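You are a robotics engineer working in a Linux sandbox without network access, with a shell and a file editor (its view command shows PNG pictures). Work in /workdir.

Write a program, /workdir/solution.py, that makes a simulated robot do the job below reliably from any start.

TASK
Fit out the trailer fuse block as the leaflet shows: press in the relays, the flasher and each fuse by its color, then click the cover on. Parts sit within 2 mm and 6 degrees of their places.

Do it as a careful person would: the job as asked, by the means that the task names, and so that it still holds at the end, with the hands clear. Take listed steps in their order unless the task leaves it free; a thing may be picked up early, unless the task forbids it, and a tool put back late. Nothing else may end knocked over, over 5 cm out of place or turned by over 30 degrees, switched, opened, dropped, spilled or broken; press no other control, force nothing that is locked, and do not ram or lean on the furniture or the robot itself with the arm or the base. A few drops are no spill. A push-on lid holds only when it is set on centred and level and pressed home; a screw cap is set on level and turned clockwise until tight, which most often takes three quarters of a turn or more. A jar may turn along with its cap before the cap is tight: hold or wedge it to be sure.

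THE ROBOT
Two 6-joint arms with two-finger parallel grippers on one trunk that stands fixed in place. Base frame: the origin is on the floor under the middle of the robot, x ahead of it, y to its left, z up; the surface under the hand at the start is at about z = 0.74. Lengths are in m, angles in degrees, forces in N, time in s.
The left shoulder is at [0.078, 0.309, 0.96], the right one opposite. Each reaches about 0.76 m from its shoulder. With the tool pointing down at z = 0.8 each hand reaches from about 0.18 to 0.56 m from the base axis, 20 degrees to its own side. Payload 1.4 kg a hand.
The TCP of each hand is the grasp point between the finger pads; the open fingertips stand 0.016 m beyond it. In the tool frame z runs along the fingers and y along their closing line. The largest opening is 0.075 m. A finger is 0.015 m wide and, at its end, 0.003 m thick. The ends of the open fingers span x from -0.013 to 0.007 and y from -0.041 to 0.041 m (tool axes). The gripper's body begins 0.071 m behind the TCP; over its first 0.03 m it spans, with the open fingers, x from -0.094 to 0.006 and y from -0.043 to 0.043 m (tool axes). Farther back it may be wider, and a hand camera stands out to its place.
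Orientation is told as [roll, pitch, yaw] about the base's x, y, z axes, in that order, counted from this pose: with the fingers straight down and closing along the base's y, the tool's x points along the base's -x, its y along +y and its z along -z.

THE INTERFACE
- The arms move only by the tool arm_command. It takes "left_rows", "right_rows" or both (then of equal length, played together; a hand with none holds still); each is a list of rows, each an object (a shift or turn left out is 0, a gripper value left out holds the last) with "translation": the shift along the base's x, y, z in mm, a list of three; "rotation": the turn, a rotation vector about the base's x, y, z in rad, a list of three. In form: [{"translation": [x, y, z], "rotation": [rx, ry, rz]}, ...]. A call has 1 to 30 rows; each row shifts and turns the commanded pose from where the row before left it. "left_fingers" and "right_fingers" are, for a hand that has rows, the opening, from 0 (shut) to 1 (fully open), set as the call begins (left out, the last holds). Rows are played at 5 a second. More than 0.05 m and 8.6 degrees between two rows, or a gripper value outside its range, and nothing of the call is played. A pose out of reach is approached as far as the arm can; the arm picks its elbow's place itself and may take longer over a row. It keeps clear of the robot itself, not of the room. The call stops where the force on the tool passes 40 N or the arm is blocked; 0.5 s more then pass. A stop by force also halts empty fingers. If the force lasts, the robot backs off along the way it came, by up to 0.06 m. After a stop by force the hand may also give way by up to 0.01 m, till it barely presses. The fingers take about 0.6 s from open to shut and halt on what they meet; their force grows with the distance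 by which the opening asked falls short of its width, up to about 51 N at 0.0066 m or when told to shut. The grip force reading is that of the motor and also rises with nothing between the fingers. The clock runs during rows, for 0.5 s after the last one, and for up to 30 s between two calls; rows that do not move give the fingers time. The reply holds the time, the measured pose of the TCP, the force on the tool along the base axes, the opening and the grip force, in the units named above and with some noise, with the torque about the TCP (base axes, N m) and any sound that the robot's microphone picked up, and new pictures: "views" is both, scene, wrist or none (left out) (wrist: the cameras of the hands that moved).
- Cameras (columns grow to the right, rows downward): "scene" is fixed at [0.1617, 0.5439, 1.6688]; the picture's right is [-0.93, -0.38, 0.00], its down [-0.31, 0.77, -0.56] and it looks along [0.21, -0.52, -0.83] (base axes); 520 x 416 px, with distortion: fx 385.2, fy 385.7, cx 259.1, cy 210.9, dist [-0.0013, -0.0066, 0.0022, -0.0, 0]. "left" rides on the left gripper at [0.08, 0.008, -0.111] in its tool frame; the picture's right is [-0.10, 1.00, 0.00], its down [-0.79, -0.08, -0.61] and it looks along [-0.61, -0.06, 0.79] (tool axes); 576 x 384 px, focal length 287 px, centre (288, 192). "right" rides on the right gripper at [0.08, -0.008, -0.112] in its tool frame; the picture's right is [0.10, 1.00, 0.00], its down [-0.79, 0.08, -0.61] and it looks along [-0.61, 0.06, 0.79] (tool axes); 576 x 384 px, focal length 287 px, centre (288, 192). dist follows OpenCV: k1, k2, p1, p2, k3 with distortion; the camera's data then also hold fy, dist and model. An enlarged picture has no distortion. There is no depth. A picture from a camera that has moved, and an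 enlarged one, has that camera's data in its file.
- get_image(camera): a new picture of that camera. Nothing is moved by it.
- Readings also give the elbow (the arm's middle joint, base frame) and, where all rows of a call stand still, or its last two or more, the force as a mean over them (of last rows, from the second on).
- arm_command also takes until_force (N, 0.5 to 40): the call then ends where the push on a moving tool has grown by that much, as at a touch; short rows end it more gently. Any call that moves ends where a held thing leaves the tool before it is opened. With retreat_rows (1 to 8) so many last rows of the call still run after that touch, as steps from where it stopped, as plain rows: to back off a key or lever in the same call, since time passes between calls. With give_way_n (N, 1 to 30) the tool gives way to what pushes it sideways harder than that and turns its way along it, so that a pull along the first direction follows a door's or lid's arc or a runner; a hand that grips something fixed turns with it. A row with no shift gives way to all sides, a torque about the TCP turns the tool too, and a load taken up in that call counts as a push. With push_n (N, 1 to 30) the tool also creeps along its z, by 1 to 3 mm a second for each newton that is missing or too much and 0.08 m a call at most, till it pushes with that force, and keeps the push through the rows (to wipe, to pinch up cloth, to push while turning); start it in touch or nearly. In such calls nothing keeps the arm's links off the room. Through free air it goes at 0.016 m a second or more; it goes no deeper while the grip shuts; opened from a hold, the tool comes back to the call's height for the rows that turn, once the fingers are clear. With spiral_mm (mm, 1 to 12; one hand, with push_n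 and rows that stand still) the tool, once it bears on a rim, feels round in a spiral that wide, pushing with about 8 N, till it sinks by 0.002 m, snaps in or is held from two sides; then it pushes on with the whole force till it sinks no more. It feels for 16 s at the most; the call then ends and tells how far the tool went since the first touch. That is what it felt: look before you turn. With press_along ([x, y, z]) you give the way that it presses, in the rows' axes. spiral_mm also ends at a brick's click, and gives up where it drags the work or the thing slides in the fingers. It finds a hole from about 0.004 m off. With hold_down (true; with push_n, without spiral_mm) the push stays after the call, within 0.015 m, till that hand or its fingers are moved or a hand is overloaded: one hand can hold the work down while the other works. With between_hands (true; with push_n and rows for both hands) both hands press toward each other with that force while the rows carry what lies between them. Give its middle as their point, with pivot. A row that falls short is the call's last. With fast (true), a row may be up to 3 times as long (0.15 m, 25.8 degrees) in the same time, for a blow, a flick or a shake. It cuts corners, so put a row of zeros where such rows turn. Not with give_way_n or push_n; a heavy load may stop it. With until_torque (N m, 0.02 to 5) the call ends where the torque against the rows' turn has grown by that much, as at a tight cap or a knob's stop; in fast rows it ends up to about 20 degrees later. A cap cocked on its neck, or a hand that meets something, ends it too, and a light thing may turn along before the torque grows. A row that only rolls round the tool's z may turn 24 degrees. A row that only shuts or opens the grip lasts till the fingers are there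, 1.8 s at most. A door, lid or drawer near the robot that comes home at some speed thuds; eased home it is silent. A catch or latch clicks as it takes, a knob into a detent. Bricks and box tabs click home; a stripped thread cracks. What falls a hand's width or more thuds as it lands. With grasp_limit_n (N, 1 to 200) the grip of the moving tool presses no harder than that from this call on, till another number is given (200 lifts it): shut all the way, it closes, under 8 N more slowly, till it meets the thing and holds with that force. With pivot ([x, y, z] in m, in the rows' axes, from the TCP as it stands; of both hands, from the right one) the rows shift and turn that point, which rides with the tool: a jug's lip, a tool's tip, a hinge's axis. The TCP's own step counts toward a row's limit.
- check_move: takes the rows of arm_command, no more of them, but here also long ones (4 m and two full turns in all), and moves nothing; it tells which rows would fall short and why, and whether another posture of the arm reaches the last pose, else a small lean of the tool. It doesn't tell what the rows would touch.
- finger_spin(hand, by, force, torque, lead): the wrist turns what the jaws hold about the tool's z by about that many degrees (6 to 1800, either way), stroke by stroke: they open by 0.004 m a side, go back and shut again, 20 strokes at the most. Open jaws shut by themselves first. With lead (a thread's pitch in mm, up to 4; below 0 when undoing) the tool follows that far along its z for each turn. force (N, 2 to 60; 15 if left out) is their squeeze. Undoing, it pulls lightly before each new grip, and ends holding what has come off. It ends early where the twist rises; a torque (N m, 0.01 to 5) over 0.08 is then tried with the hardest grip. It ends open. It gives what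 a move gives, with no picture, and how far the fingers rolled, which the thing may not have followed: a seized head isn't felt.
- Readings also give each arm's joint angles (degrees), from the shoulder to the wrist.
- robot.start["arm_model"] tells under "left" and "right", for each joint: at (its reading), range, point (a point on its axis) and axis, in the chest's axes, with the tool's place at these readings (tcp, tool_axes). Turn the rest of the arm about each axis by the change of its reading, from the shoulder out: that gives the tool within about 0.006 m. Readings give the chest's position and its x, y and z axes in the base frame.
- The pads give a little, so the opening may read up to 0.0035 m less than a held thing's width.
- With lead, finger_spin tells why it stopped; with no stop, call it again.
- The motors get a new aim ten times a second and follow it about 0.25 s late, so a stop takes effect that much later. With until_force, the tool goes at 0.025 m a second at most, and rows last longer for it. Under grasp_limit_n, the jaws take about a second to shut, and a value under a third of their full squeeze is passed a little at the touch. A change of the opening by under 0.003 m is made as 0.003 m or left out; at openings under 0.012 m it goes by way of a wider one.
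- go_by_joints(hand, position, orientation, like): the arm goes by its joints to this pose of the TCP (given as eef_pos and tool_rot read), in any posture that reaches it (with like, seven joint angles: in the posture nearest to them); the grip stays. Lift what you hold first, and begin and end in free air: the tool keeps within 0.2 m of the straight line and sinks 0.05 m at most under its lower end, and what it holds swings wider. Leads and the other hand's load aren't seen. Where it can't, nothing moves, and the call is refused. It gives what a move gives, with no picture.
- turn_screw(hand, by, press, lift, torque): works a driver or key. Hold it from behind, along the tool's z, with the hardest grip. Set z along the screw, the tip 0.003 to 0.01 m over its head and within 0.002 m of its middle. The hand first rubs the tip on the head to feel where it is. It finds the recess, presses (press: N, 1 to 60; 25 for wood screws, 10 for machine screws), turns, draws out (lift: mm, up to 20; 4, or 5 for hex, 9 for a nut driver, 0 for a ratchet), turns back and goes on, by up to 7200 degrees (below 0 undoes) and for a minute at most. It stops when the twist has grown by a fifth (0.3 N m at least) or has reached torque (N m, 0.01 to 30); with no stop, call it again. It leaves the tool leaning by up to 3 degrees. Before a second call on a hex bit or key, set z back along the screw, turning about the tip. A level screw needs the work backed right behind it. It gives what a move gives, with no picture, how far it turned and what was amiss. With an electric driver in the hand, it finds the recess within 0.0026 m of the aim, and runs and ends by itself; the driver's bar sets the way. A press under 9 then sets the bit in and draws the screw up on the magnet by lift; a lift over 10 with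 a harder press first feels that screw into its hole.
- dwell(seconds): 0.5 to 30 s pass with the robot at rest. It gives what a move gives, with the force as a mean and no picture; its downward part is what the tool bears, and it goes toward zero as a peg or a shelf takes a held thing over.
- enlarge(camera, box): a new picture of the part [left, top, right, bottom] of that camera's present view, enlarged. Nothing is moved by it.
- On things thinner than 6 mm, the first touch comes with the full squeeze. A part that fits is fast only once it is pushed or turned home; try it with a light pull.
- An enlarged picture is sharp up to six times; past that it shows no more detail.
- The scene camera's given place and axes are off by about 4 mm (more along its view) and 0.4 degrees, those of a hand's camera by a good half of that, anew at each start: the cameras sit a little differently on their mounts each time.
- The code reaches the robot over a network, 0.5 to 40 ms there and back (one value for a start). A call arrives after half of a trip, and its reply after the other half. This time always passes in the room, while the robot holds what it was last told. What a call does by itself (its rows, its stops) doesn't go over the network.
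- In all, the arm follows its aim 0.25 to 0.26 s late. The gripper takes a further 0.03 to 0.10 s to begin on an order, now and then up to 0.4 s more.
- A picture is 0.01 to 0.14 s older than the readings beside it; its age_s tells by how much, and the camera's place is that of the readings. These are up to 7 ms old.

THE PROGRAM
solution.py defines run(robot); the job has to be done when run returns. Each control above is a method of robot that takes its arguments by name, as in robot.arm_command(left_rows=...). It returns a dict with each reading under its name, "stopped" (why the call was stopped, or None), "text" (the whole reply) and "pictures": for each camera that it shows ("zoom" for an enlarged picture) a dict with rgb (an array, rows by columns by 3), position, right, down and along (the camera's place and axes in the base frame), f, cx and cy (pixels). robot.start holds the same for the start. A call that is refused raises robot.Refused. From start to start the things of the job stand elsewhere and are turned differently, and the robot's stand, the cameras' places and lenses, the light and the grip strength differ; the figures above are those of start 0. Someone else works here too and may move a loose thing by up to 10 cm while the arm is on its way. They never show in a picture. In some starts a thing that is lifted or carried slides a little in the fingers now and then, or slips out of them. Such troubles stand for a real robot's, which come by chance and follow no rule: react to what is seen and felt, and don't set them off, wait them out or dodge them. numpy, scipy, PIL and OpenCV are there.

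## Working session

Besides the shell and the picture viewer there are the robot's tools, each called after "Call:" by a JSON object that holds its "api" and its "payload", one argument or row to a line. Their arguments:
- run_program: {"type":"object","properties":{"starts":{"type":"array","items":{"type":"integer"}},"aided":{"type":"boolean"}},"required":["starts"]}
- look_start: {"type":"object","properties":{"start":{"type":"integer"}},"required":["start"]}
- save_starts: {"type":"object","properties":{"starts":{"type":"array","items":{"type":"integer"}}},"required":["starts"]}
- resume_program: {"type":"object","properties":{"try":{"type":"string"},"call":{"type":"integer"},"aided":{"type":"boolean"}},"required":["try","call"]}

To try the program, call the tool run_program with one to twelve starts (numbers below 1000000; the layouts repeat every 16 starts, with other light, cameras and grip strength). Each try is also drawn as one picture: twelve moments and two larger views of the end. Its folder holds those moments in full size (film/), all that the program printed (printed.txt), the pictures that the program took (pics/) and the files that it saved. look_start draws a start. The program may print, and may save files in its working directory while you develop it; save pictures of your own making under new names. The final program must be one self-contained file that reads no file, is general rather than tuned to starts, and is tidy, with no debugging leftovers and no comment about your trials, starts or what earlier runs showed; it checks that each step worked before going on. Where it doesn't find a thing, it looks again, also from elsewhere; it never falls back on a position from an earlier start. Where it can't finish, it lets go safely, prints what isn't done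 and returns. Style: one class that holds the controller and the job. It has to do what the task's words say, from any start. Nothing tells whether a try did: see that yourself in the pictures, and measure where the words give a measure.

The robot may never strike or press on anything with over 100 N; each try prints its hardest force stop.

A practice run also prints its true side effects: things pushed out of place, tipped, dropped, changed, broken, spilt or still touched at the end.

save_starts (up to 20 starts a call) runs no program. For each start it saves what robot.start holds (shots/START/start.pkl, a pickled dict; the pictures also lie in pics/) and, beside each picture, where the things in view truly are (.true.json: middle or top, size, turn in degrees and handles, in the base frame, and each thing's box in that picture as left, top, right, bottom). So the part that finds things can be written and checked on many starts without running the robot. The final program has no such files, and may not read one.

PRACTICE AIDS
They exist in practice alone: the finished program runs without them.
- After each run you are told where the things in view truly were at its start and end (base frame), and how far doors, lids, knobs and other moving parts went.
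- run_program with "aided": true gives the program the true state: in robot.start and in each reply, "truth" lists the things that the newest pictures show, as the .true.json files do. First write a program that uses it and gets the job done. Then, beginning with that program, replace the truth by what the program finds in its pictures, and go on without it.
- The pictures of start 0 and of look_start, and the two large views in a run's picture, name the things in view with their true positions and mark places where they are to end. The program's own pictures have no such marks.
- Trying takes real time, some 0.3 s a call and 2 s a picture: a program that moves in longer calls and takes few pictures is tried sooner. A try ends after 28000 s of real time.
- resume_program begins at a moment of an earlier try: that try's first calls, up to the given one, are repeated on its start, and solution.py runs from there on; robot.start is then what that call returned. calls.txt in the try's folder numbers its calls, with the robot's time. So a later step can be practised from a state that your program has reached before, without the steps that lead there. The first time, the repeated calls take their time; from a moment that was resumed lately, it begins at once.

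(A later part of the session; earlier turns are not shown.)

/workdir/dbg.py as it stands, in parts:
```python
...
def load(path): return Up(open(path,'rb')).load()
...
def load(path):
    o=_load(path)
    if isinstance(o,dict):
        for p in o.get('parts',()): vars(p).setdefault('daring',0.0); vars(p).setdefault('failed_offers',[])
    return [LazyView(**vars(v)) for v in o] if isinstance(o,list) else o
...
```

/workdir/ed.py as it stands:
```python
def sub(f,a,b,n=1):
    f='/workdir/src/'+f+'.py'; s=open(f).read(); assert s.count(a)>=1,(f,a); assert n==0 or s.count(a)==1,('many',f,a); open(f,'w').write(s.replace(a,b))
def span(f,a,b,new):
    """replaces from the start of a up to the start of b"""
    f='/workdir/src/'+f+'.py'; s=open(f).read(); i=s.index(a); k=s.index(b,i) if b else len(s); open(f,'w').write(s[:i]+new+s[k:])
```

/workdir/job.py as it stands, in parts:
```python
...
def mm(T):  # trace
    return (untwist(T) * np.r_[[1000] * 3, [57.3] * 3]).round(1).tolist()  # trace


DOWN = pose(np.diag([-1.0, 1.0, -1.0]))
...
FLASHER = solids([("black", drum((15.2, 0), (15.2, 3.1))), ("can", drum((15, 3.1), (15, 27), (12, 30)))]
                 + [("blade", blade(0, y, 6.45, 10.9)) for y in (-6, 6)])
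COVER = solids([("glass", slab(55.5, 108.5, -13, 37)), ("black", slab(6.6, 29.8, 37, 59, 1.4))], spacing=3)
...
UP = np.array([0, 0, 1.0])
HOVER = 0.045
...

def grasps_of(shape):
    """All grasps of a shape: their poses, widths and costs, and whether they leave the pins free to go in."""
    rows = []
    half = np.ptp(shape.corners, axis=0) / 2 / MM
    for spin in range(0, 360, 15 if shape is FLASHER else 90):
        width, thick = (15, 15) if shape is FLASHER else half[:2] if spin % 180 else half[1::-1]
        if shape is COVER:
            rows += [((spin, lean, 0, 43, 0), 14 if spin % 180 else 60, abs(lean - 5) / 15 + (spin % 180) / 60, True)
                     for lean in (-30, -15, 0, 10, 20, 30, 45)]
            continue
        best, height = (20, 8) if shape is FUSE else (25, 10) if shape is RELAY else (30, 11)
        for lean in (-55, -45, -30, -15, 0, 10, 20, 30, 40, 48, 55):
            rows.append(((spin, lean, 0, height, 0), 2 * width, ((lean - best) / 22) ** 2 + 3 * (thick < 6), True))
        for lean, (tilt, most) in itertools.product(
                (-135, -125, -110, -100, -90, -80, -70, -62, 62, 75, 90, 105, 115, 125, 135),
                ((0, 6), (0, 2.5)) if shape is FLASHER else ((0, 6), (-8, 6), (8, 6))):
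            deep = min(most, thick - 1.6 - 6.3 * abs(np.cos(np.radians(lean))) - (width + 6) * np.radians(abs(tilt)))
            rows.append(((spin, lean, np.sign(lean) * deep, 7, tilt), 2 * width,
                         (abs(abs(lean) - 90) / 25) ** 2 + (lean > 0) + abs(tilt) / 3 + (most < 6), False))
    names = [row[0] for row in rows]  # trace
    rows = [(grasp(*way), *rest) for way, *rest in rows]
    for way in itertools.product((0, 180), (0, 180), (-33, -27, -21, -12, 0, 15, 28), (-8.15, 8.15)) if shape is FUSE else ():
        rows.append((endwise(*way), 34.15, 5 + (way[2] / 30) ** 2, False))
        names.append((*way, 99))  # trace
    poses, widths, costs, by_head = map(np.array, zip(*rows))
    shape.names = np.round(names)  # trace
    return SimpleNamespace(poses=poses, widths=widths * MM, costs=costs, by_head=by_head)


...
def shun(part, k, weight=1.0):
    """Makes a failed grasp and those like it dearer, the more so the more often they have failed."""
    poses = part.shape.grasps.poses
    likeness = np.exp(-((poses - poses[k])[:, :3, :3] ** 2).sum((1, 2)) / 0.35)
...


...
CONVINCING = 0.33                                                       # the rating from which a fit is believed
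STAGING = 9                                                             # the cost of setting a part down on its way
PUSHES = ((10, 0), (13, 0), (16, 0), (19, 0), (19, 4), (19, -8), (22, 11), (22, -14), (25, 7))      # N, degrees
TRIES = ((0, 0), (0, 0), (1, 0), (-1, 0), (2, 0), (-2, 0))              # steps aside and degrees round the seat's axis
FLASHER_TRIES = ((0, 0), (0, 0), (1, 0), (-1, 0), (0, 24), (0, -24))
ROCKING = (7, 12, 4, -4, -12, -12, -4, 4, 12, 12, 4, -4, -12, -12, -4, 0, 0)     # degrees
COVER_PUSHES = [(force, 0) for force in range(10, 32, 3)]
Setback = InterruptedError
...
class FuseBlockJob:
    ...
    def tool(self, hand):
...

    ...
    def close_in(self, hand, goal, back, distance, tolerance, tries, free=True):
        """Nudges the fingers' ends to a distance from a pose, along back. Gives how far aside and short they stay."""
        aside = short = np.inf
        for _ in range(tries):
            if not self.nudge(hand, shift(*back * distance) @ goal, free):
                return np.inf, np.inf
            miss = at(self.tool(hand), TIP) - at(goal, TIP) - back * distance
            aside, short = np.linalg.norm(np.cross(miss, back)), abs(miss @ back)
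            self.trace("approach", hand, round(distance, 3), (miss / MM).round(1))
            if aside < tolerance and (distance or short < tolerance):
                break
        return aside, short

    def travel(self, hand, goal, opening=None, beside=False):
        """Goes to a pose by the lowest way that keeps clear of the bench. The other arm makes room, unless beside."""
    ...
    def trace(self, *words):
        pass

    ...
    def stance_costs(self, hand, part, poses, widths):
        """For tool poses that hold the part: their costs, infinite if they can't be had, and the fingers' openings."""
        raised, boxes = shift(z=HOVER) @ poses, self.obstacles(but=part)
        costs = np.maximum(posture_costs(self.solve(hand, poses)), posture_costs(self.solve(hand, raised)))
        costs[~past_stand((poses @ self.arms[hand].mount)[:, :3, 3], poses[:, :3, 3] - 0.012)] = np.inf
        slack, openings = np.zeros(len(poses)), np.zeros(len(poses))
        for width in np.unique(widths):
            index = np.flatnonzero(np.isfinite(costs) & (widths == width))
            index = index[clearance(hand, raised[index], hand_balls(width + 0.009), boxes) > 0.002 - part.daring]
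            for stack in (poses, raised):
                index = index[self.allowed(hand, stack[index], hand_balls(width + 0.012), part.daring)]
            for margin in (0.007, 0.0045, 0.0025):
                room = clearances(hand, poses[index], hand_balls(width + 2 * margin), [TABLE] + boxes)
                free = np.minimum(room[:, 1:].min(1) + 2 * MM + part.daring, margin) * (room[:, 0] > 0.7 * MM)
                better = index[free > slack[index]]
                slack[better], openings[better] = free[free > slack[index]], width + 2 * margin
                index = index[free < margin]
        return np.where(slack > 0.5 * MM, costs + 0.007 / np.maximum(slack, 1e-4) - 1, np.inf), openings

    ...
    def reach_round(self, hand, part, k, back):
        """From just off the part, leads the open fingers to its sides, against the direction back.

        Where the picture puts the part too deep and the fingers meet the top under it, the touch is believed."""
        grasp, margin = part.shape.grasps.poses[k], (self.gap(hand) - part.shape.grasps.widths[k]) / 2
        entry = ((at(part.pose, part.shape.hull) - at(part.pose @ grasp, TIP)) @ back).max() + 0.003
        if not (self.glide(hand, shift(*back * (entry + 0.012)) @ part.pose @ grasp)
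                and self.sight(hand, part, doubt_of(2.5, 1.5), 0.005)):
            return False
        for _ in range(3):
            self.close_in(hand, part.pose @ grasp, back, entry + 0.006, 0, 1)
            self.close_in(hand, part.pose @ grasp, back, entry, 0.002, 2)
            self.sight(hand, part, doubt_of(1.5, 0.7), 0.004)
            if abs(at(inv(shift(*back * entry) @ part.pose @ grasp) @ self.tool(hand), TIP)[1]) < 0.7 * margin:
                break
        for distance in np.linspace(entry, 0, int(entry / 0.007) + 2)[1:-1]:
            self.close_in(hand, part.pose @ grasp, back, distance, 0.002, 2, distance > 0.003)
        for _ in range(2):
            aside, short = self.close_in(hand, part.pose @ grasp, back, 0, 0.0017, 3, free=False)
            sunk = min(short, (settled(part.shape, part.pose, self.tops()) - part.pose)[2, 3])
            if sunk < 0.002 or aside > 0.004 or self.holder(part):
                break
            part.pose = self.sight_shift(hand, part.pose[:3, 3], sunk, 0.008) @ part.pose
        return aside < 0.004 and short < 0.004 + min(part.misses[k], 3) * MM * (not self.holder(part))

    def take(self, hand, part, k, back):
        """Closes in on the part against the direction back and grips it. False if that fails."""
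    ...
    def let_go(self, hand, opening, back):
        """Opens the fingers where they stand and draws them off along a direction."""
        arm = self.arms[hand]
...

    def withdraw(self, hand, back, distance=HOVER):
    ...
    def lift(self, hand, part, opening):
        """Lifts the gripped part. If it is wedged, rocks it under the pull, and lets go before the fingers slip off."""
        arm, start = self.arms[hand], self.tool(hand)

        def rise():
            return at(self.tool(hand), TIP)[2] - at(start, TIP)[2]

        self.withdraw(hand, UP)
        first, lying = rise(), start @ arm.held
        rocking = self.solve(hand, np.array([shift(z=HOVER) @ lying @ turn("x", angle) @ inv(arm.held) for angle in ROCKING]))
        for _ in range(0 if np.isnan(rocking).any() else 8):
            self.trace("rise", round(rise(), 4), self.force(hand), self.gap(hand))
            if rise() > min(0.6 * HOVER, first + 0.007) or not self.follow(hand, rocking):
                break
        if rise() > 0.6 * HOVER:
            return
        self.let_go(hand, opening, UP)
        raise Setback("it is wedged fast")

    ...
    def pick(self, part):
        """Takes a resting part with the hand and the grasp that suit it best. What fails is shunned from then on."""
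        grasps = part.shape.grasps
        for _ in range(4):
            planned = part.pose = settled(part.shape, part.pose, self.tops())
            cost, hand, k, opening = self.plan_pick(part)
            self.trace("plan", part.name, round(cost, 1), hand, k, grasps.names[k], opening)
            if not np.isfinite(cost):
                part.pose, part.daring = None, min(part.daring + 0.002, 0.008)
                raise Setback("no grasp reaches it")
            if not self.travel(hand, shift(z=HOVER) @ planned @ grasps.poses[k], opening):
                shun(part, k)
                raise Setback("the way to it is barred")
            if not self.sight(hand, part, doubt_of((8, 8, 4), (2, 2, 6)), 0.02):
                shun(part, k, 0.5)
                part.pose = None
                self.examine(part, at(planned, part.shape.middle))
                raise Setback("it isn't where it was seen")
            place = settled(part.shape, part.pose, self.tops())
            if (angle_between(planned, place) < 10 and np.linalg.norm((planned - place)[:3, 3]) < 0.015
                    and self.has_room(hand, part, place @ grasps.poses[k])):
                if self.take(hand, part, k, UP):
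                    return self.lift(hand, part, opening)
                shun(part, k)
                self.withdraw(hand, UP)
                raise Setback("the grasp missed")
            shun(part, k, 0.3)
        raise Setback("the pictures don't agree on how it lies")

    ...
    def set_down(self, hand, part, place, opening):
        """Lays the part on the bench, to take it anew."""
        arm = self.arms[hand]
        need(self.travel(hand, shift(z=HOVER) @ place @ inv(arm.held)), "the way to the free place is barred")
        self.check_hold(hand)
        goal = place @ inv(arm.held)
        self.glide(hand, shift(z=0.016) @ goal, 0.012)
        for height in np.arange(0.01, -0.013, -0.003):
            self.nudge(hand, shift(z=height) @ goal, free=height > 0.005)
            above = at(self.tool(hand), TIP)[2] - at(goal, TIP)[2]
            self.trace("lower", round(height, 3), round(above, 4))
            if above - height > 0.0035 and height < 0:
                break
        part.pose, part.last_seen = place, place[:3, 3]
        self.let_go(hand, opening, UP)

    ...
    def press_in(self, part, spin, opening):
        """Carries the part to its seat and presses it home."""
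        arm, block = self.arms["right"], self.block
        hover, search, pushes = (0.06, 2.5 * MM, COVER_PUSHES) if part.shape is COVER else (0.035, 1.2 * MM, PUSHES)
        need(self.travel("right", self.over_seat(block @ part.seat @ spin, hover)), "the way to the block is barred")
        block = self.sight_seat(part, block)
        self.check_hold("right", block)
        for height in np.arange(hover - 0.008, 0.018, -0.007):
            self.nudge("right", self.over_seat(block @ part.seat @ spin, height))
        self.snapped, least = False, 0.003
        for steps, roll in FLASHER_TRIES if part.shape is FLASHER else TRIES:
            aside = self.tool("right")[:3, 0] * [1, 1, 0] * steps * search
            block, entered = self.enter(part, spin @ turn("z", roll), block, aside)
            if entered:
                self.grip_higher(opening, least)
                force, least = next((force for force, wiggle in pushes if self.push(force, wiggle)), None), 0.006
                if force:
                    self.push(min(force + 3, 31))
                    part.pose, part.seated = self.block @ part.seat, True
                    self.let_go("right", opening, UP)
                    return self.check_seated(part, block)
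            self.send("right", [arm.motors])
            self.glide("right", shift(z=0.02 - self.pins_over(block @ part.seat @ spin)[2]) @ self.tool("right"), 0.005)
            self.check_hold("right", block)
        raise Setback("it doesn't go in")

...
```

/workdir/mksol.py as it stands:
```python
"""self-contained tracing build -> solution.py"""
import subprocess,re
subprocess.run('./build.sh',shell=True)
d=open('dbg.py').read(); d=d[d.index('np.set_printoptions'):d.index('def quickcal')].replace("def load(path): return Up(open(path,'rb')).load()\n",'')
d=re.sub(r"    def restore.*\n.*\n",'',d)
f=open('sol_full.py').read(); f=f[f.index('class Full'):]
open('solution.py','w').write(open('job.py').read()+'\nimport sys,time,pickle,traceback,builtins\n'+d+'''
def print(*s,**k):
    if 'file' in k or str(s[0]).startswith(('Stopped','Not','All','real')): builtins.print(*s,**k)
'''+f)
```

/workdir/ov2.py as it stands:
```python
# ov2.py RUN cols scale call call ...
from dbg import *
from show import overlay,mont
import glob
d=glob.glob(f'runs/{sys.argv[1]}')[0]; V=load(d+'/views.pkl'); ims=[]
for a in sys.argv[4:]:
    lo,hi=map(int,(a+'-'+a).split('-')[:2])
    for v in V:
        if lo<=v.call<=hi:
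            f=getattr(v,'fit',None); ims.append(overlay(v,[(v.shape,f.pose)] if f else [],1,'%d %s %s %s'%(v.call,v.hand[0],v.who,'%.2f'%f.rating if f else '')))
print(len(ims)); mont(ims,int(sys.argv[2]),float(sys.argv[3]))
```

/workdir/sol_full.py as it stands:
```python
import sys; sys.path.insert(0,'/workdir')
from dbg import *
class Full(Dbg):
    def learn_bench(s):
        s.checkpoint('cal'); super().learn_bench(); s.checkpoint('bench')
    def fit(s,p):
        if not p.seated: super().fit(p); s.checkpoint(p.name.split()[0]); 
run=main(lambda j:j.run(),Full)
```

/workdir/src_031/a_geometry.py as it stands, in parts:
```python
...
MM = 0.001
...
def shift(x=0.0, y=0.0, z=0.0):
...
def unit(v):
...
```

```bash
cd /workdir && ls runs/035_start112/film; python3 - <<'EOF'
from dbg import *
V=load('runs/035_start112/views.pkl')
for v in V:
    if 237<=v.call<=272: print(v.call,v.who,mm(v.tool@DOWN),v.motors.round(1),[(t['name'],t['centre'],t['yaw'],t.get('size')) for t in v.truth if 'flash' in t['name'] or 'leaf' in t['name']])
EOF
python3 ov2.py 035_start112 3 0.6 240 242 248 253 257 261; grep -n " fuse leaflet" -A12 shots/0/pics/*scene*.true.json | head -5; python3 -c "
import json,glob
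for f in glob.glob('shots/0/pics/*.true.json'):
    d=json.load(open(f)); d=d if isinstance(d,list) else d.get('things',d)
    print(f,[t for t in d if 'leaf' in str(t)])
" | cut -c1-600
```

```text
00_0s.png
01_48s.png
02_75s.png
03_117s.png
04_150s.png
05_217s.png
06_269s.png
07_380s.png
08_510s.png
09_708s.png
10_828s.png
11_957s.png
237 sight [609.3, -31.6, 806.0, -13.2, -47.4, -105.2] [ 27.4  70.9  39.5  35.6  60.4 -76. ] [('flasher can', [0.621, -0.041, 0.755], -15.0, [0.031, 0.031, 0.041]), ('fuse leaflet', [0.786, -0.007, 0.873], -92.0, [0.42, 0.193, 0.265]), ('motor leaflet', [0.766, -0.45, 0.873], 90.0, [0.42, 0.193, 0.265])]
240 sight [613.5, -30.7, 811.0, -32.5, -12.6, 72.9] [ 25.9  67.1  48.5  31.1  85.5 101.3] [('flasher can', [0.621, -0.041, 0.755], -15.0, [0.031, 0.031, 0.041]), ('fuse leaflet', [0.786, -0.007, 0.873], -92.0, [0.42, 0.193, 0.265]), ('motor leaflet', [0.766, -0.45, 0.873], 90.0, [0.42, 0.193, 0.265])]
244 sight [610.0, -37.6, 806.1, -33.0, -26.5, 74.3] [ 30.5  61.8  62.5  17.1  99.5 103.5] [('flasher can', [0.621, -0.041, 0.755], -15.0, [0.031, 0.031, 0.041]), ('fuse leaflet', [0.786, -0.007, 0.873], -92.0, [0.42, 0.193, 0.265]), ('motor leaflet', [0.766, -0.45, 0.873], 90.0, [0.42, 0.193, 0.265])]
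246 sight [613.3, -31.5, 809.6, -29.6, -11.0, 73.4] [ 25.8  71.5  38.6  39.9  85.2 101.1] [('flasher can', [0.621, -0.041, 0.755], -15.0, [0.031, 0.031, 0.041]), ('fuse leaflet', [0.786, -0.007, 0.873], -92.0, [0.42, 0.193, 0.265]), ('motor leaflet', [0.766, -0.45, 0.873], 90.0, [0.42, 0.193, 0.265])]
248 sight [605.8, -38.5, 808.5, -32.5, -25.6, 73.9] [ 30.6  61.2  62.6  18.3  98.9 103.3] [('flasher can', [0.621, -0.041, 0.755], -15.0, [0.031, 0.031, 0.041]), ('fuse leaflet', [0.786, -0.007, 0.873], -92.0, [0.42, 0.193, 0.265]), ('motor leaflet', [0.766, -0.45, 0.873], 90.0, [0.42, 0.193, 0.265])]
250 sight [610.5, -33.4, 794.2, -34.5, -29.8, 73.5] [ 30.7  61.4  68.    9.2 101.7 102.1] [('flasher can', [0.621, -0.041, 0.755], -15.0, [0.031, 0.031, 0.041]), ('fuse leaflet', [0.786, -0.007, 0.873], -92.0, [0.42, 0.193, 0.265]), ('motor leaflet', [0.766, -0.45, 0.873], 90.0, [0.42, 0.193, 0.265])]
253 sight [609.7, -36.1, 783.7, -35.0, -31.0, 73.5] [ 31.3  62.5  69.1   6.2 102.9 102.5] [('flasher can', [0.629, -0.043, 0.755], -14.0, [0.031, 0.031, 0.041]), ('fuse leaflet', [0.786, -0.007, 0.873], -92.0, [0.42, 0.193, 0.265]), ('motor leaflet', [0.766, -0.45, 0.873], 90.0, [0.42, 0.193, 0.265])]
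257 sight [619.0, -39.4, 789.7, -37.6, -33.1, 73.0] [ 31.3  63.   68.8   2.9 103.6 101.9] [('flasher can', [0.63, -0.043, 0.755], -14.0, [0.031, 0.031, 0.041]), ('fuse leaflet', [0.786, -0.007, 0.873], -92.0, [0.42, 0.193, 0.265]), ('motor leaflet', [0.766, -0.45, 0.873], 90.0, [0.42, 0.193, 0.265])]
261 sight [621.0, -41.4, 790.9, -40.7, -35.5, 72.0] [ 31.2  62.7  72.2  -3.9 104.5 100.7] [('flasher can', [0.632, -0.044, 0.755], -14.0, [0.031, 0.031, 0.041]), ('fuse leaflet', [0.786, -0.007, 0.873], -92.0, [0.42, 0.193, 0.265]), ('motor leaflet', [0.766, -0.45, 0.873], 90.0, [0.42, 0.193, 0.265])]
271 sight [612.8, -31.2, 786.7, -29.1, -12.1, 73.4] [ 26.1  72.6  41.4  35.9  86.4 101.4] [('flasher can', [0.635, -0.045, 0.755], -15.0, [0.031, 0.031, 0.041]), ('fuse leaflet', [0.786, -0.007, 0.873], -92.0, [0.42, 0.193, 0.265]), ('motor leaflet', [0.766, -0.45, 0.873], 90.0, [0.42, 0.193, 0.265])]
5
shots/0/pics/000_scene.true.json []
shots/0/pics/000_right.true.json []
shots/0/pics/000_left.true.json []
```

View /workdir/v/a.png

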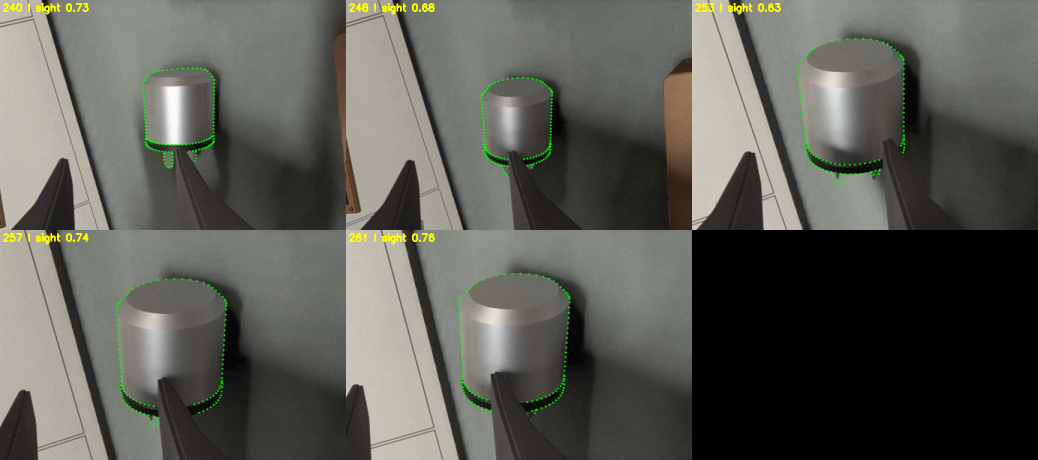

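```bash
cd /workdir && grep -n "def unit" -A4 src/a_geometry.py; python3 - <<'EOF'
from ed import *
sub('g_grasp','''def grasps_of(shape):''','''def way_out(poses):
    """The steepest direction in which open fingers slide off a part, for a tool's pose or a stack of them."""
    closing = poses[..., :3, 1]
    return unit(UP - closing * closing[..., 2:])


def hovering(poses):
    """The tool's poses just off a resting part, from which it comes to these."""
    raised = poses.copy()
    raised[..., :3, 3] += HOVER * way_out(poses)
    return raised


def grasps_of(shape):''')
sub('p_plan','raised, boxes = shift(z=HOVER) @ poses,','raised, boxes = hovering(poses),')
sub('q_act','''            if not self.travel(hand, shift(z=HOVER) @ planned @ grasps.poses[k], opening):''','''            if not self.travel(hand, hovering(planned @ grasps.poses[k]), opening):''')
sub('q_act','''                if self.take(hand, part, k, UP):
                    return self.lift(hand, part, opening)
                shun(part, k)
                self.withdraw(hand, UP)
''','''                back = way_out(place @ grasps.poses[k])
                if self.take(hand, part, k, back):
                    return self.lift(hand, part, opening)
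                shun(part, k)
                self.withdraw(hand, back)
''')
sub('q_act','''        self.let_go(hand, opening, UP)
        raise Setback("it is wedged fast")''','''        self.let_go(hand, opening, way_out(start))
        raise Setback("it is wedged fast")''')
sub('q_act','''        part.pose, part.last_seen = place, place[:3, 3]
        self.let_go(hand, opening, UP)''','''        part.pose, part.last_seen = place, place[:3, 3]
        self.let_go(hand, opening, way_out(goal))''')
sub('q_act','''            self.close_in(hand, part.pose @ grasp, back, entry, 0.002, 2)
''','''            if self.close_in(hand, part.pose @ grasp, back, entry, 0.002, 2)[1] > BLOCKED:
                return False
''')
sub('q_act','''            self.close_in(hand, part.pose @ grasp, back, distance, 0.002, 2, distance > 0.003)
''','''            if self.close_in(hand, part.pose @ grasp, back, distance, 0.002, 2, distance > 0.003)[1] > BLOCKED:
                return False
''')
sub('m_core','''STAGING = 9 ''','''BLOCKED = 0.008                                                         # a hand that stays so far short has met something
STAGING = 9 ''')
sub('q_act','''        hover, search, pushes = (0.06, 2.5 * MM, COVER_PUSHES) if part.shape is COVER else (0.035, 1.2 * MM, PUSHES)
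''','''        hover, pushes = (0.06, COVER_PUSHES) if part.shape is COVER else (0.035, PUSHES)
''')
sub('q_act','''        for steps, roll in FLASHER_TRIES if part.shape is FLASHER else TRIES:
            aside = self.tool("right")[:3, 0] * [1, 1, 0] * steps * search
''','''        for offset, roll in FLASHER_TRIES if part.shape is FLASHER else TRIES:
            aside = self.tool("right")[:3, 0] * [MM, MM, 0] * offset
''')
span('m_core','TRIES = ((0, 0)','ROCKING =','''TRIES = ((0, 0), (0, 0), (1.2, 0), (-1.2, 0), (2.4, 0), (-2.4, 0))      # mm aside and degrees round the seat's axis
FLASHER_TRIES = TRIES[:4] + ((0, 24), (0, -24))
''')
EOF
./build.sh; export OMP_NUM_THREADS=1; (python3 mock.py 0 0 12 > v/m1.txt 2>&1 &  python3 mock.py 1 1 2 3 > v/m2.txt 2>&1; wait); cut -c1-600 v/m1.txt v/m2.txt
```

```text
62:def unit(v):
63-    return v / np.maximum(np.linalg.norm(v, axis=-1, keepdims=True), 1e-12)
64-
65-
66-def angle_between(A, B):
0 | lef p6l m2 | rig p1r | fla p9l m2 | red p0r | gre p4l m2 | yel p11l m2 | pur p4l m2 | blu p6l m2 | ora p0r | cov p1r ['All parts are pressed in and the cover is on.'] sim 396 real 33
12 | lef p4l m2 | rig p19l minf s4 p4l m2 | fla p6l m2 | red p2r | gre pinfr !no grasp reaches it p14l minf s4 p4l m2 | yel p5l m2 | pur pinfr !no grasp reaches it pinfr !no grasp reaches it p7l m2 | blu p10l minf s4 p4l m2 | ora pinfr !no grasp reaches it p14r s4 p4l m2 | cov p1r ['All parts are pressed in and the cover is on.'] sim 551 real 85
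1 | lef p5l m2 | rig p5l m2 | fla p7l m2 | red p4l m2 | gre p6l m2 | yel p0r | pur p4l m2 | blu p7l m2 | ora p4l m2 | cov p1r ['All parts are pressed in and the cover is on.'] sim 468 real 40
2 | lef p13l m8 | rig p6l minf s1 p1r | fla p4l m2 | red p4l m2 | gre p5l m3 | yel p14r s5 p4l m2 | pur p4l m2 | blu p4l m2 | ora p6l m2 | cov p2r ['All parts are pressed in and the cover is on.'] sim 508 real 35
3 | lef p7l m2 | rig p4l m2 | fla p6l m3 | red p5l m2 | gre p4l m2 | yel p5l m2 | pur p0r | blu p4l m2 | ora p10r s5 p4l m2 | cov p1r ['All parts are pressed in and the cover is on.'] sim 490 real 42
```

```bash
cd /workdir && python3 - <<'EOF'
import re,glob,numpy as np
n=0;big=[]
for d in sorted(glob.glob('runs/02[6-9]*')+glob.glob('runs/03*')):
    try: L=open(d+'/trace.txt').read().split('\n')
    except: continue
    for l in L:
        m=re.match(r'(#\d+) \S+ approach (\w+) (\S+) \[(.*)\]',l)
        if m:
            v=np.array(m[4].split(),float); n+=1
            if np.linalg.norm(v)>6.5: big.append((d[5:],m[1],m[2][0],m[3],v))
print(n,len(big))
for b in big[:60]: print(*b)
EOF
```

```text
3107 92
027_start73 #263 r 0.028 [ 0.  -2.3 -6.6]
027_start73 #264 r 0.022 [1.1 3.  6.3]
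027_start73 #542 r 0.016 [-2.3 -0.5 -6.3]
027_start74 #281 l 0.029 [ -5.3   8.2 -11.4]
027_start74 #284 l 0.018 [ 1.7 -4.3  6.3]
027_start74 #372 r 0.023 [3.4 1.  7.6]
027_start75 #268 r 0.028 [-2.8 -3.  -6.2]
027_start75 #485 l 0.014 [ 2.3 -2.   6.6]
027_start77 #277 l 0.03 [-1.8  2.9 -6.8]
027_start77 #464 l 0.008 [-8.4  3.7 -9. ]
027_start78 #245 l 0.013 [ 1.7 -4.1  5.8]
027_start78 #247 l 0.006 [-2.2  5.1 -7.3]
027_start78 #250 l 0 [-0.4 -6.6  8. ]
028_start80 #152 l 0.023 [-4.  -0.5 -5.1]
028_start80 #155 l 0.018 [ 5.  -1.4  4.3]
028_start80 #218 l 0.026 [12.4 -4.8 16.3]
028_start80 #220 l 0.02 [-0.5  3.2 -7.6]
028_start80 #222 l 0.026 [ -7.    2.7 -14.6]
028_start80 #229 l 0.013 [-6.3 -1.2 -3.3]
028_start80 #230 l 0.013 [ 4.7 -5.   7.7]
028_start80 #231 l 0.007 [ 5.5 -0.3  7.2]
028_start80 #377 r 0.023 [-0.8  6.9  5.7]
028_start80 #599 r 0.006 [ 1.8 -0.2  6.8]
028_start81 #277 l 0.007 [ 1.  -2.7  6.5]
028_start81 #572 r 0.023 [ -3.6  -2.4 -10.9]
028_start83 #275 r 0.007 [-5.7 -2.7 -6.7]
028_start83 #697 l 0.01 [-2.4  5.8 -5.5]
028_start84 #230 l 0.018 [ 1.7 -6.3  3.9]
029_start85 #628 l 0.004 [1.3 0.1 6.9]
029_start85 #629 l 0 [ 1.1 -0.2 10.6]
029_start85 #630 l 0 [ 0.7 -0.6 10.6]
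029_start85 #631 l 0 [ 0.9 -0.8 10.6]
029_start85 #642 l 0.004 [ 1.8 -2.1  7.6]
029_start85 #643 l 0.004 [ 2.1 -1.9  7.8]
029_start85 #644 l 0 [ 1.9 -1.8 11.2]
029_start85 #645 l 0 [ 1.9 -1.8 11.1]
029_start85 #646 l 0 [ 2.1 -1.9 11.2]
029_start85 #653 l 0.014 [-4.1  3.2 -9.4]
029_start85 #657 l 0.004 [-2.1  4.6 -4.7]
029_start85 #672 l 0 [ 2.9 -2.2 12.2]
029_start85 #673 l 0 [ 3.  -1.7 12. ]
029_start85 #674 l 0 [ 3.  -1.5 11.8]
029_start85 #685 l 0.004 [ 4.9 -1.7  8.8]
029_start85 #686 l 0.004 [ 4.8 -1.7  8.8]
029_start85 #687 l 0 [ 4.7 -1.6 12.3]
029_start85 #688 l 0 [ 4.6 -1.6 12.3]
029_start85 #689 l 0 [ 4.6 -1.6 12.3]
029_start85 #702 l 0 [-2.8  0.3  8.6]
029_start85 #703 l 0 [-2.7 -0.   8.5]
029_start85 #704 l 0 [-2.9  0.1  8.5]
029_start85 #711 l 0.012 [-2.9  4.6 -9.9]
029_start85 #712 l 0.006 [-2.3  4.4 -4.2]
029_start85 #715 l 0.012 [-3.1  5.5 -6.5]
029_start85 #716 l 0.006 [-1.   6.5 -2. ]
029_start85 #723 l 0 [-1.5  5.3  6.1]
029_start85 #724 l 0 [-1.3  5.2  6.2]
029_start85 #725 l 0 [-1.6  4.8  6.2]
029_start85 #739 l 0.006 [-0.3  5.8 -6.3]
029_start89 #107 r 0.007 [-2.1 -2.8 -7.1]
029_start89 #189 r 0.026 [4.2 4.  6.5]
```

```bash
cd /workdir && python3 - <<'EOF'
from ed import *
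sub('m_core','np.linalg.norm(np.cross(miss, back)), abs(miss @ back)','np.linalg.norm(np.cross(miss, back)), miss @ back')
sub('m_core','(distance or short < tolerance)','(distance or abs(short) < tolerance)')
sub('q_act','return aside < 0.004 and short < 0.004 + min','return aside < 0.004 and -0.004 < short < 0.004 + min')
EOF
python3 mksol.py
```

```text
(no output)
```

Call:
{"api": "run_program", "payload": {
  "starts": [128,115,116,118],
  "aided": true
}}

```text
start 128: the program ran to its end; ended at 837 s after 804 calls; force stops 0; side effects: none; picture: runs/036_start128/film.png
truly, at the start (base frame, m): maxi fuse middle [0.415, -0.009, 0.763], turned -90.0 degrees; maxi fuse middle [0.48, 0.136, 0.744], turned -150.0 degrees; maxi fuse middle [0.337, -0.203, 0.744], turned 54.0 degrees; maxi fuse middle [0.366, -0.085, 0.744], turned -177.0 degrees; maxi fuse middle [0.356, 0.002, 0.744], turned -105.0 degrees; maxi fuse middle [0.415, -0.047, 0.763], turned -90.0 degrees; cube relay middle [0.573, 0.213, 0.754], turned -8.0 degrees; cube relay middle [0.535, 0.035, 0.765], turned -90.0 degrees; flasher can middle [0.621, -0.041, 0.755], turned -15.0 degrees; fuse cover middle [0.516, -0.555, 0.776], turned 70.0 degrees
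truly, at the end (base frame, m): maxi fuse middle [0.527, -0.145, 0.781], turned -90.0 degrees; maxi fuse middle [0.527, -0.179, 0.781], turned 90.0 degrees; maxi fuse middle [0.528, -0.213, 0.781], turned 90.0 degrees; maxi fuse middle [0.527, -0.247, 0.781], turned 90.0 degrees; maxi fuse middle [0.528, -0.281, 0.781], turned 90.0 degrees; maxi fuse middle [0.527, -0.315, 0.781], turned -90.0 degrees; cube relay middle [0.575, -0.295, 0.784], turned -90.0 degrees; cube relay middle [0.575, -0.165, 0.784], turned -90.0 degrees; flasher can middle [0.575, -0.23, 0.786], turned 90.0 degrees; fuse cover middle [0.55, -0.23, 0.8], turned 90.0 degrees
All parts are pressed in and the cover is on.
real 1003 s

start 115: the program ran to its end; ended at 917 s after 844 calls; force stops 0; side effects: none; picture: runs/036_start115/film.png
truly, at the start (base frame, m): maxi fuse middle [0.382, -0.115, 0.744], turned -8.0 degrees; maxi fuse middle [0.257, 0.098, 0.744], turned 33.0 degrees; maxi fuse middle [0.254, -0.113, 0.744], turned -154.0 degrees; maxi fuse middle [0.315, -0.021, 0.763], turned -90.0 degrees; maxi fuse middle [0.235, -0.041, 0.744], turned -65.0 degrees; maxi fuse middle [0.289, -0.264, 0.744], turned -60.0 degrees; cube relay middle [0.37, 0.074, 0.754], turned -163.0 degrees; cube relay middle [0.383, 0.012, 0.754], turned 22.0 degrees; flasher can middle [0.479, -0.034, 0.755], turned -22.0 degrees; fuse cover middle [0.364, -0.535, 0.776], turned 104.0 degrees; fuse leaflet middle [0.665, -0.033, 0.873], turned -96.0 degrees
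truly, at the end (base frame, m): maxi fuse middle [0.427, -0.195, 0.781], turned 90.0 degrees; maxi fuse middle [0.427, -0.229, 0.781], turned 90.0 degrees; maxi fuse middle [0.428, -0.263, 0.781], turned 90.0 degrees; maxi fuse middle [0.427, -0.297, 0.781], turned -90.0 degrees; maxi fuse middle [0.427, -0.331, 0.781], turned 90.0 degrees; maxi fuse middle [0.427, -0.365, 0.781], turned 90.0 degrees; cube relay middle [0.475, -0.215, 0.784], turned -90.0 degrees; cube relay middle [0.475, -0.345, 0.784], turned -90.0 degrees; flasher can middle [0.475, -0.28, 0.786], turned 89.0 degrees; fuse cover middle [0.45, -0.28, 0.8], turned 90.0 degrees
All parts are pressed in and the cover is on.
real 1091 s

start 116: the program ran to its end; ended at 989 s after 861 calls; force stops 0; side effects: none; picture: runs/036_start116/film.png
truly, at the start (base frame, m): maxi fuse middle [0.373, 0.107, 0.744], turned -95.0 degrees; maxi fuse middle [0.238, 0.266, 0.744], turned -180.0 degrees; maxi fuse middle [0.255, 0.054, 0.744], turned -159.0 degrees; maxi fuse middle [0.26, 0.118, 0.744], turned -106.0 degrees; maxi fuse middle [0.373, 0.22, 0.744], turned 110.0 degrees; maxi fuse middle [0.314, -0.063, 0.744], turned -28.0 degrees; cube relay middle [0.547, 0.243, 0.754], turned 91.0 degrees; cube relay middle [0.513, 0.177, 0.754], turned -100.0 degrees; fuse cover middle [0.392, -0.409, 0.776], turned -113.0 degrees; fuse leaflet middle [0.681, 0.178, 0.873], turned -89.0 degrees
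truly, at the end (base frame, m): maxi fuse middle [0.427, 0.005, 0.781], turned 90.0 degrees; maxi fuse middle [0.428, -0.029, 0.781], turned -90.0 degrees; maxi fuse middle [0.427, -0.063, 0.781], turned 90.0 degrees; maxi fuse middle [0.427, -0.097, 0.781], turned 90.0 degrees; maxi fuse middle [0.427, -0.131, 0.781], turned 90.0 degrees; maxi fuse middle [0.427, -0.165, 0.781], turned -90.0 degrees; cube relay middle [0.475, -0.145, 0.784], turned -90.0 degrees; cube relay middle [0.475, -0.015, 0.784], turned -90.0 degrees; flasher can middle [0.475, -0.08, 0.786], turned 91.0 degrees; fuse cover middle [0.45, -0.08, 0.8], turned -90.0 degrees; motor leaflet middle [0.666, -0.3, 0.873], turned 90.0 degrees; fuse leaflet middle [0.681, 0.178, 0.873], turned -89.0 degrees
All parts are pressed in and the cover is on.
real 1164 s

start 118: the program ran to its end; ended at 973 s after 889 calls; force stops 0; side effects: none; picture: runs/036_start118/film.png
truly, at the start (base frame, m): maxi fuse middle [0.256, 0.015, 0.744], turned 32.0 degrees; maxi fuse middle [0.395, 0.22, 0.744], turned -98.0 degrees; maxi fuse middle [0.346, -0.189, 0.744], turned 37.0 degrees; maxi fuse middle [0.247, -0.064, 0.744], turned 19.0 degrees; maxi fuse middle [0.357, 0.106, 0.744], turned 170.0 degrees; maxi fuse middle [0.356, -0.106, 0.744], turned -32.0 degrees; cube relay middle [0.5, 0.148, 0.754], turned 126.0 degrees; cube relay middle [0.435, 0.085, 0.765], turned -90.0 degrees; flasher can middle [0.495, 0.039, 0.755], turned 156.0 degrees; fuse cover middle [0.372, -0.413, 0.776], turned -2.0 degrees; fuse leaflet middle [0.651, 0.074, 0.873], turned -88.0 degrees; motor leaflet middle [0.666, -0.4, 0.873], turned 90.0 degrees
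truly, at the end (base frame, m): maxi fuse middle [0.427, -0.095, 0.781], turned 90.0 degrees; maxi fuse middle [0.427, -0.129, 0.781], turned -90.0 degrees; maxi fuse middle [0.427, -0.163, 0.781], turned -90.0 degrees; maxi fuse middle [0.427, -0.197, 0.781], turned 90.0 degrees; maxi fuse middle [0.427, -0.231, 0.781], turned 90.0 degrees; maxi fuse middle [0.427, -0.265, 0.781], turned 90.0 degrees; cube relay middle [0.475, -0.115, 0.784], turned -90.0 degrees; cube relay middle [0.475, -0.245, 0.784], turned -91.0 degrees; flasher can middle [0.475, -0.18, 0.786], turned 92.0 degrees; fuse cover middle [0.45, -0.18, 0.8], turned 90.0 degrees; motor leaflet middle [0.666, -0.4, 0.873], turned 90.0 degrees; fuse leaflet middle [0.651, 0.074, 0.873], turned -88.0 degrees
All parts are pressed in and the cover is on.
real 1163 s
```

```bash
cd /workdir && rm -rf runs/036*/pics; python3 sm.py 036 | grep -v "^   cal"
```

```text
036_start115
   benc #122 124s: I I I I I I I i I i i i i i i i i i i I
   left #221 103s: P7l gl1 M2 gr2 e(5,2,0) e(5,0,0) E *snap
   righ #326 109s: I P4l gl2 M1 gr0 e(3,-0,0) E *snap
   flas #391 68s: P6l gl1 M1 gr1 E *snap
   red #472 78s: P4l gl1 M2 gr1 e(-0,0,-1) E *snap
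   gree #537 61s: P3l gl1 M1 gr1 E *snap
   yell #602 67s: P5l gl0 M2 gr2 E *snap
   purp #694 111s: P10r gr1 S4 P3l gl0 M1 gr1 E *snap
   blue #757 65s: P4l gl1 M1 gr0 E *snap
   oran #798 34s: P0r gr1 E *snap
   cove #842 34s: P0r gr0 E *snap
036_start116
   benc #97 75s: i i i I I I I I I I I I
   left #162 75s: P3l P4l gl1 M1 gr1 E *snap
   righ #229 70s: P4l gl1 M1 gr1 E *snap
   flas #306 79s: P5l gl0 M2 gr1 E *snap
   red #375 75s: P5l gl1 M2 gr1 E *snap
   gree #487 140s: P10l gl1 Minf S4 P3l gl1 M1 [#437 the right hand couldn'] M1 gr1 E *snap
   yell #571 83s: P3l gl1 M1 gr1 e(-0,0,-1) E *snap
   purp #659 107s: P3l gl1 M1 *thud <#587 stop stopped in row 5 (left hand): > [#587 the left hand didn't g] [#587 it slipped out of the ] I P5l gl1 M2 gr1 E *snap
   blue #722 68s: P5l gl1 M2 gr1 E *snap
   oran #798 92s: P4l i [#727 it isn't where it was ] I P5l gl0 M2 gr0 E *snap
   cove #859 63s: I P0r gr1 *snap
036_start118
   benc #106 99s: I I I I I I I I I i i i i I
   left #191 90s: P8l gl1 M5 gr1 e(3,2,0) E *snap
   righ #262 64s: P0r [#206 the grasp missed] P0r gr1 E *snap
   flas #360 90s: P3l gl3 M1 gr1 e(-1,0,-1) e(-1,0,-2) *snap
   red #474 136s: P9r gr1 S4 P4l gl1 M1 [#419 the right hand couldn'] M2 gr1 E *snap
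   gree #548 90s: P3l gl1 M1 [#499 the right hand couldn'] M2 gr0 E *snap
   yell #631 75s: P4l gl1 M1 gr1 e(-4,-0,1) E *snap
   purp #697 74s: P5l gl1 M1 gr1 E *snap
   blue #758 62s: P5l gl1 M1 gr1 E *snap
   oran #836 86s: P5l gl2 M1 [#785 the right hand couldn'] M2 gr1 E *snap
   cove #887 41s: P0r gr1 E *snap
036_start128
   benc #95 90s: I I I I I I I I I I
   left #200 115s: P0r gr1 <#108 stop stopped in row 4 (right hand):> [#108 it slipped out of the ] I P7l gl0 M1 gr1 e(4,2,0) E *snap
   righ #266 69s: P6l gl1 M4 gr1 E *snap
   flas #335 69s: P6l gl0 M1 gr2 E *snap
   red #404 66s: P7l gl2 M1 gr1 E *snap
   gree #466 62s: P5l gl1 M2 gr1 E *snap
   yell #546 56s: P0r gr1 e(-2,2,0) e(6,2,-1) E *snap
   purp #600 47s: P0r [#552 the grasp missed] P2r gr2 E *snap
   blue #675 72s: P3l gl2 M1 gr1 e(-0,0,-1) E *snap
   oran #758 91s: P5l gl1 M1 gr3 [#709 the right hand couldn'] M2 gr0 E *snap
   cove #802 36s: P1r gr1 E *snap
```

Call:
{"api": "run_program", "payload": {
  "starts": [119,120,121,122],
  "aided": true
}}

```text
start 119: the program ran to its end; ended at 929 s after 857 calls; force stops 0; side effects: none; picture: runs/037_start119/film.png
truly, at the start (base frame, m): maxi fuse middle [0.266, 0.131, 0.744], turned 6.0 degrees; maxi fuse middle [0.381, 0.311, 0.744], turned -103.0 degrees; maxi fuse middle [0.295, -0.032, 0.744], turned -110.0 degrees; maxi fuse middle [0.3, 0.187, 0.744], turned -44.0 degrees; maxi fuse middle [0.412, 0.057, 0.744], turned -3.0 degrees; maxi fuse middle [0.285, 0.071, 0.744], turned -166.0 degrees; cube relay middle [0.528, 0.293, 0.754], turned -135.0 degrees; cube relay middle [0.441, 0.157, 0.754], turned 134.0 degrees; flasher can middle [0.446, 0.267, 0.755], turned 70.0 degrees; fuse cover middle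 [0.432, -0.452, 0.776], turned 136.0 degrees; fuse leaflet middle [0.731, 0.111, 0.873], turned -105.0 degrees
truly, at the end (base frame, m): maxi fuse middle [0.477, -0.045, 0.781], turned 90.0 degrees; maxi fuse middle [0.477, -0.079, 0.781], turned 90.0 degrees; maxi fuse middle [0.478, -0.113, 0.781], turned 90.0 degrees; maxi fuse middle [0.477, -0.147, 0.781], turned 90.0 degrees; maxi fuse middle [0.477, -0.181, 0.781], turned 90.0 degrees; maxi fuse middle [0.477, -0.215, 0.781], turned 90.0 degrees; cube relay middle [0.525, -0.065, 0.784], turned -90.0 degrees; cube relay middle [0.525, -0.195, 0.784], turned -90.0 degrees; flasher can middle [0.525, -0.13, 0.786], turned 91.0 degrees; fuse cover middle [0.5, -0.13, 0.8], turned 90.0 degrees
All parts are pressed in and the cover is on.
real 1147 s

start 120: the program ran to its end; ended at 881 s after 798 calls; force stops 0; side effects: none; picture: runs/037_start120/film.png
truly, at the start (base frame, m): maxi fuse middle [0.315, 0.041, 0.763], turned -90.0 degrees; maxi fuse middle [0.243, 0.218, 0.744], turned 28.0 degrees; maxi fuse middle [0.267, -0.057, 0.744], turned -167.0 degrees; maxi fuse middle [0.232, 0.109, 0.744], turned 128.0 degrees; maxi fuse middle [0.42, 0.262, 0.744], turned 140.0 degrees; maxi fuse middle [0.235, 0.007, 0.744], turned -174.0 degrees; cube relay middle [0.493, 0.092, 0.754], turned -19.0 degrees; cube relay middle [0.435, 0.085, 0.765], turned -90.0 degrees; flasher can middle [0.505, -0.025, 0.755], turned -6.0 degrees; fuse cover middle [0.421, -0.456, 0.776], turned -143.0 degrees; fuse leaflet middle [0.679, 0.065, 0.873], turned -84.0 degrees
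truly, at the end (base frame, m): maxi fuse middle [0.427, -0.095, 0.781], turned -90.0 degrees; maxi fuse middle [0.427, -0.129, 0.781], turned 90.0 degrees; maxi fuse middle [0.427, -0.163, 0.781], turned 90.0 degrees; maxi fuse middle [0.427, -0.197, 0.781], turned 90.0 degrees; maxi fuse middle [0.427, -0.231, 0.781], turned 90.0 degrees; maxi fuse middle [0.427, -0.265, 0.781], turned 90.0 degrees; cube relay middle [0.475, -0.115, 0.784], turned -90.0 degrees; cube relay middle [0.475, -0.245, 0.784], turned -91.0 degrees; flasher can middle [0.475, -0.18, 0.786], turned 89.0 degrees; fuse cover middle [0.45, -0.18, 0.8], turned -90.0 degrees; motor leaflet middle [0.666, -0.4, 0.873], turned 90.0 degrees
All parts are pressed in and the cover is on.
real 1061 s

start 121: the program ran to its end; ended at 907 s after 868 calls; force stops 0; side effects: none; picture: runs/037_start121/film.png
truly, at the start (base frame, m): maxi fuse middle [0.527, -0.13, 0.744], turned 175.0 degrees; maxi fuse middle [0.536, 0.107, 0.744], turned 149.0 degrees; maxi fuse middle [0.465, -0.135, 0.763], turned -90.0 degrees; maxi fuse middle [0.384, -0.008, 0.744], turned 159.0 degrees; maxi fuse middle [0.525, 0.039, 0.744], turned 79.0 degrees; maxi fuse middle [0.403, -0.213, 0.744], turned -63.0 degrees; cube relay middle [0.585, 0.047, 0.765], turned -90.0 degrees; cube relay middle [0.585, -0.015, 0.765], turned -90.0 degrees; flasher can middle [0.422, -0.314, 0.755], turned -129.0 degrees; fuse cover middle [0.541, -0.548, 0.776], turned 42.0 degrees
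truly, at the end (base frame, m): maxi fuse middle [0.577, -0.195, 0.781], turned 90.0 degrees; maxi fuse middle [0.577, -0.229, 0.781], turned 90.0 degrees; maxi fuse middle [0.577, -0.263, 0.781], turned -90.0 degrees; maxi fuse middle [0.577, -0.297, 0.781], turned 90.0 degrees; maxi fuse middle [0.577, -0.331, 0.781], turned 90.0 degrees; maxi fuse middle [0.577, -0.365, 0.781], turned 90.0 degrees; cube relay middle [0.625, -0.345, 0.784], turned -89.0 degrees; cube relay middle [0.625, -0.215, 0.784], turned -90.0 degrees; flasher can middle [0.625, -0.28, 0.786], turned 90.0 degrees; fuse cover middle [0.6, -0.28, 0.8], turned 90.0 degrees
All parts are pressed in and the cover is on.
real 1082 s

start 122: the program ran to its end; ended at 1066 s after 898 calls; force stops 0; side effects: none; picture: runs/037_start122/film.png
truly, at the start (base frame, m): maxi fuse middle [0.303, -0.017, 0.744], turned -140.0 degrees; maxi fuse middle [0.307, 0.217, 0.744], turned -37.0 degrees; maxi fuse middle [0.287, -0.152, 0.744], turned -10.0 degrees; maxi fuse middle [0.308, 0.045, 0.744], turned -44.0 degrees; maxi fuse middle [0.287, 0.139, 0.744], turned 174.0 degrees; maxi fuse middle [0.384, -0.215, 0.744], turned -39.0 degrees; cube relay middle [0.542, 0.206, 0.754], turned -21.0 degrees; cube relay middle [0.573, 0.084, 0.754], turned 7.0 degrees; flasher can middle [0.304, -0.218, 0.755], turned -5.0 degrees; fuse cover middle [0.429, -0.573, 0.776], turned -162.0 degrees; fuse leaflet middle [0.728, 0.089, 0.873], turned -90.0 degrees; motor leaflet middle [0.716, -0.4, 0.873], turned 90.0 degrees
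truly, at the end (base frame, m): maxi fuse middle [0.477, -0.095, 0.781], turned 90.0 degrees; maxi fuse middle [0.477, -0.129, 0.781], turned 90.0 degrees; maxi fuse middle [0.477, -0.163, 0.781], turned 90.0 degrees; maxi fuse middle [0.477, -0.197, 0.781], turned 90.0 degrees; maxi fuse middle [0.478, -0.231, 0.781], turned 90.0 degrees; maxi fuse middle [0.478, -0.265, 0.781], turned 90.0 degrees; cube relay middle [0.526, -0.115, 0.784], turned -90.0 degrees; cube relay middle [0.525, -0.245, 0.784], turned -90.0 degrees; flasher can middle [0.525, -0.18, 0.786], turned 88.0 degrees; fuse cover middle [0.5, -0.18, 0.8], turned -90.0 degrees
All parts are pressed in and the cover is on.
real 1285 s
```

```bash
cd /workdir && rm -rf runs/037*/pics; python3 sm.py 037 | grep -v "^   cal" | grep -v "s: P[0-9]*[lr] g[lr][0-9] \(M[0-9] gr[0-9] \)\?E \*snap$"
```

```text
037_start119
   benc #93 85s: I I I I I I I i I I I
   left #175 91s: P8l gl1 M4 gr3 e(-0,-1,0) E *snap
   righ #284 102s: P10l gl1 M2 gr1 e(3,0,0) e(4,3,0) e(-4,-0,0) E *snap
   flas #368 83s: P3l gl2 M1 gr2 e(2,0,1) E *snap
   red #445 80s: P3l gl1 M1 gr1 e(-1,0,-1) E *snap
   gree #521 91s: P3l i [#450 it isn't where it was ] I P4l gl0 M1 gr2 E *snap
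   yell #597 69s: P3l gl1 M1 gr1 e(-2,0,-1) E *snap
   oran #802 72s: P3l gl1 M1 gr1 e(3,0,0) E *snap
   cove #855 42s: P0r gr1 *snap
037_start120
   benc #97 95s: I I I I I I I I I i i I
   righ #225 48s: P0r gr2 e(5,1,0) E *snap
   red #379 81s: P4l gl1 M1 gr2 e(0,-0,-1) E *snap
   purp #594 118s: P10l gl1 Minf S3 P3l gl1 M1 gr1 E *snap
   oran #748 107s: P10l gl0 Minf S3 P3l gl1 M1 gr2 E *snap
037_start121
   benc #96 90s: I I I I I I I I I I
   left #151 44s: P0r gr1 E *snap <#143 stop stopped in row 2 (right hand):>
   righ #200 42s: P2r gr1 E *snap <#190 stop stopped in row 2 (right hand):> <#192 stop stopped in row 5 (right hand):>
   flas #321 128s: P10r gr1 S4 P3l gl1 M1 gr1 e(3,-1,0) E *snap
   gree #446 85s: P5l [#370 the grasp missed] P6l i [#375 it isn't where it was ] I P7l gl1 M1 gr0 E *snap
   yell #554 120s: P12l gl3 [#462 the grasp missed] P15r gr2 S6 P5l gl1 M2 gr1 E *snap
   purp #687 138s: P13r gr1 S8 P8l gl1 M1 [#606 the right hand couldn'] M2 gr1 e(6,-1,2) e(5,-1,1) E *snap
037_start122
   benc #92 83s: I I I I i I I I I I
   flas #330 153s: P9r gr0 S3 P3l gl2 M1 gr1 E *snap
   red #452 128s: P10r gr1 S4 P5l gl1 M1 gr1 E <#420 stop stopped in row 4 (right hand):> E *snap <#443 stop stopped in row 4 (right hand):>
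   purp #691 142s: I P10r gr1 S4 P4l gl2 M1 gr1 E *snap
   blue #784 110s: P10r gr1 S4 P4l gl0 M1 gr2 E *snap
```

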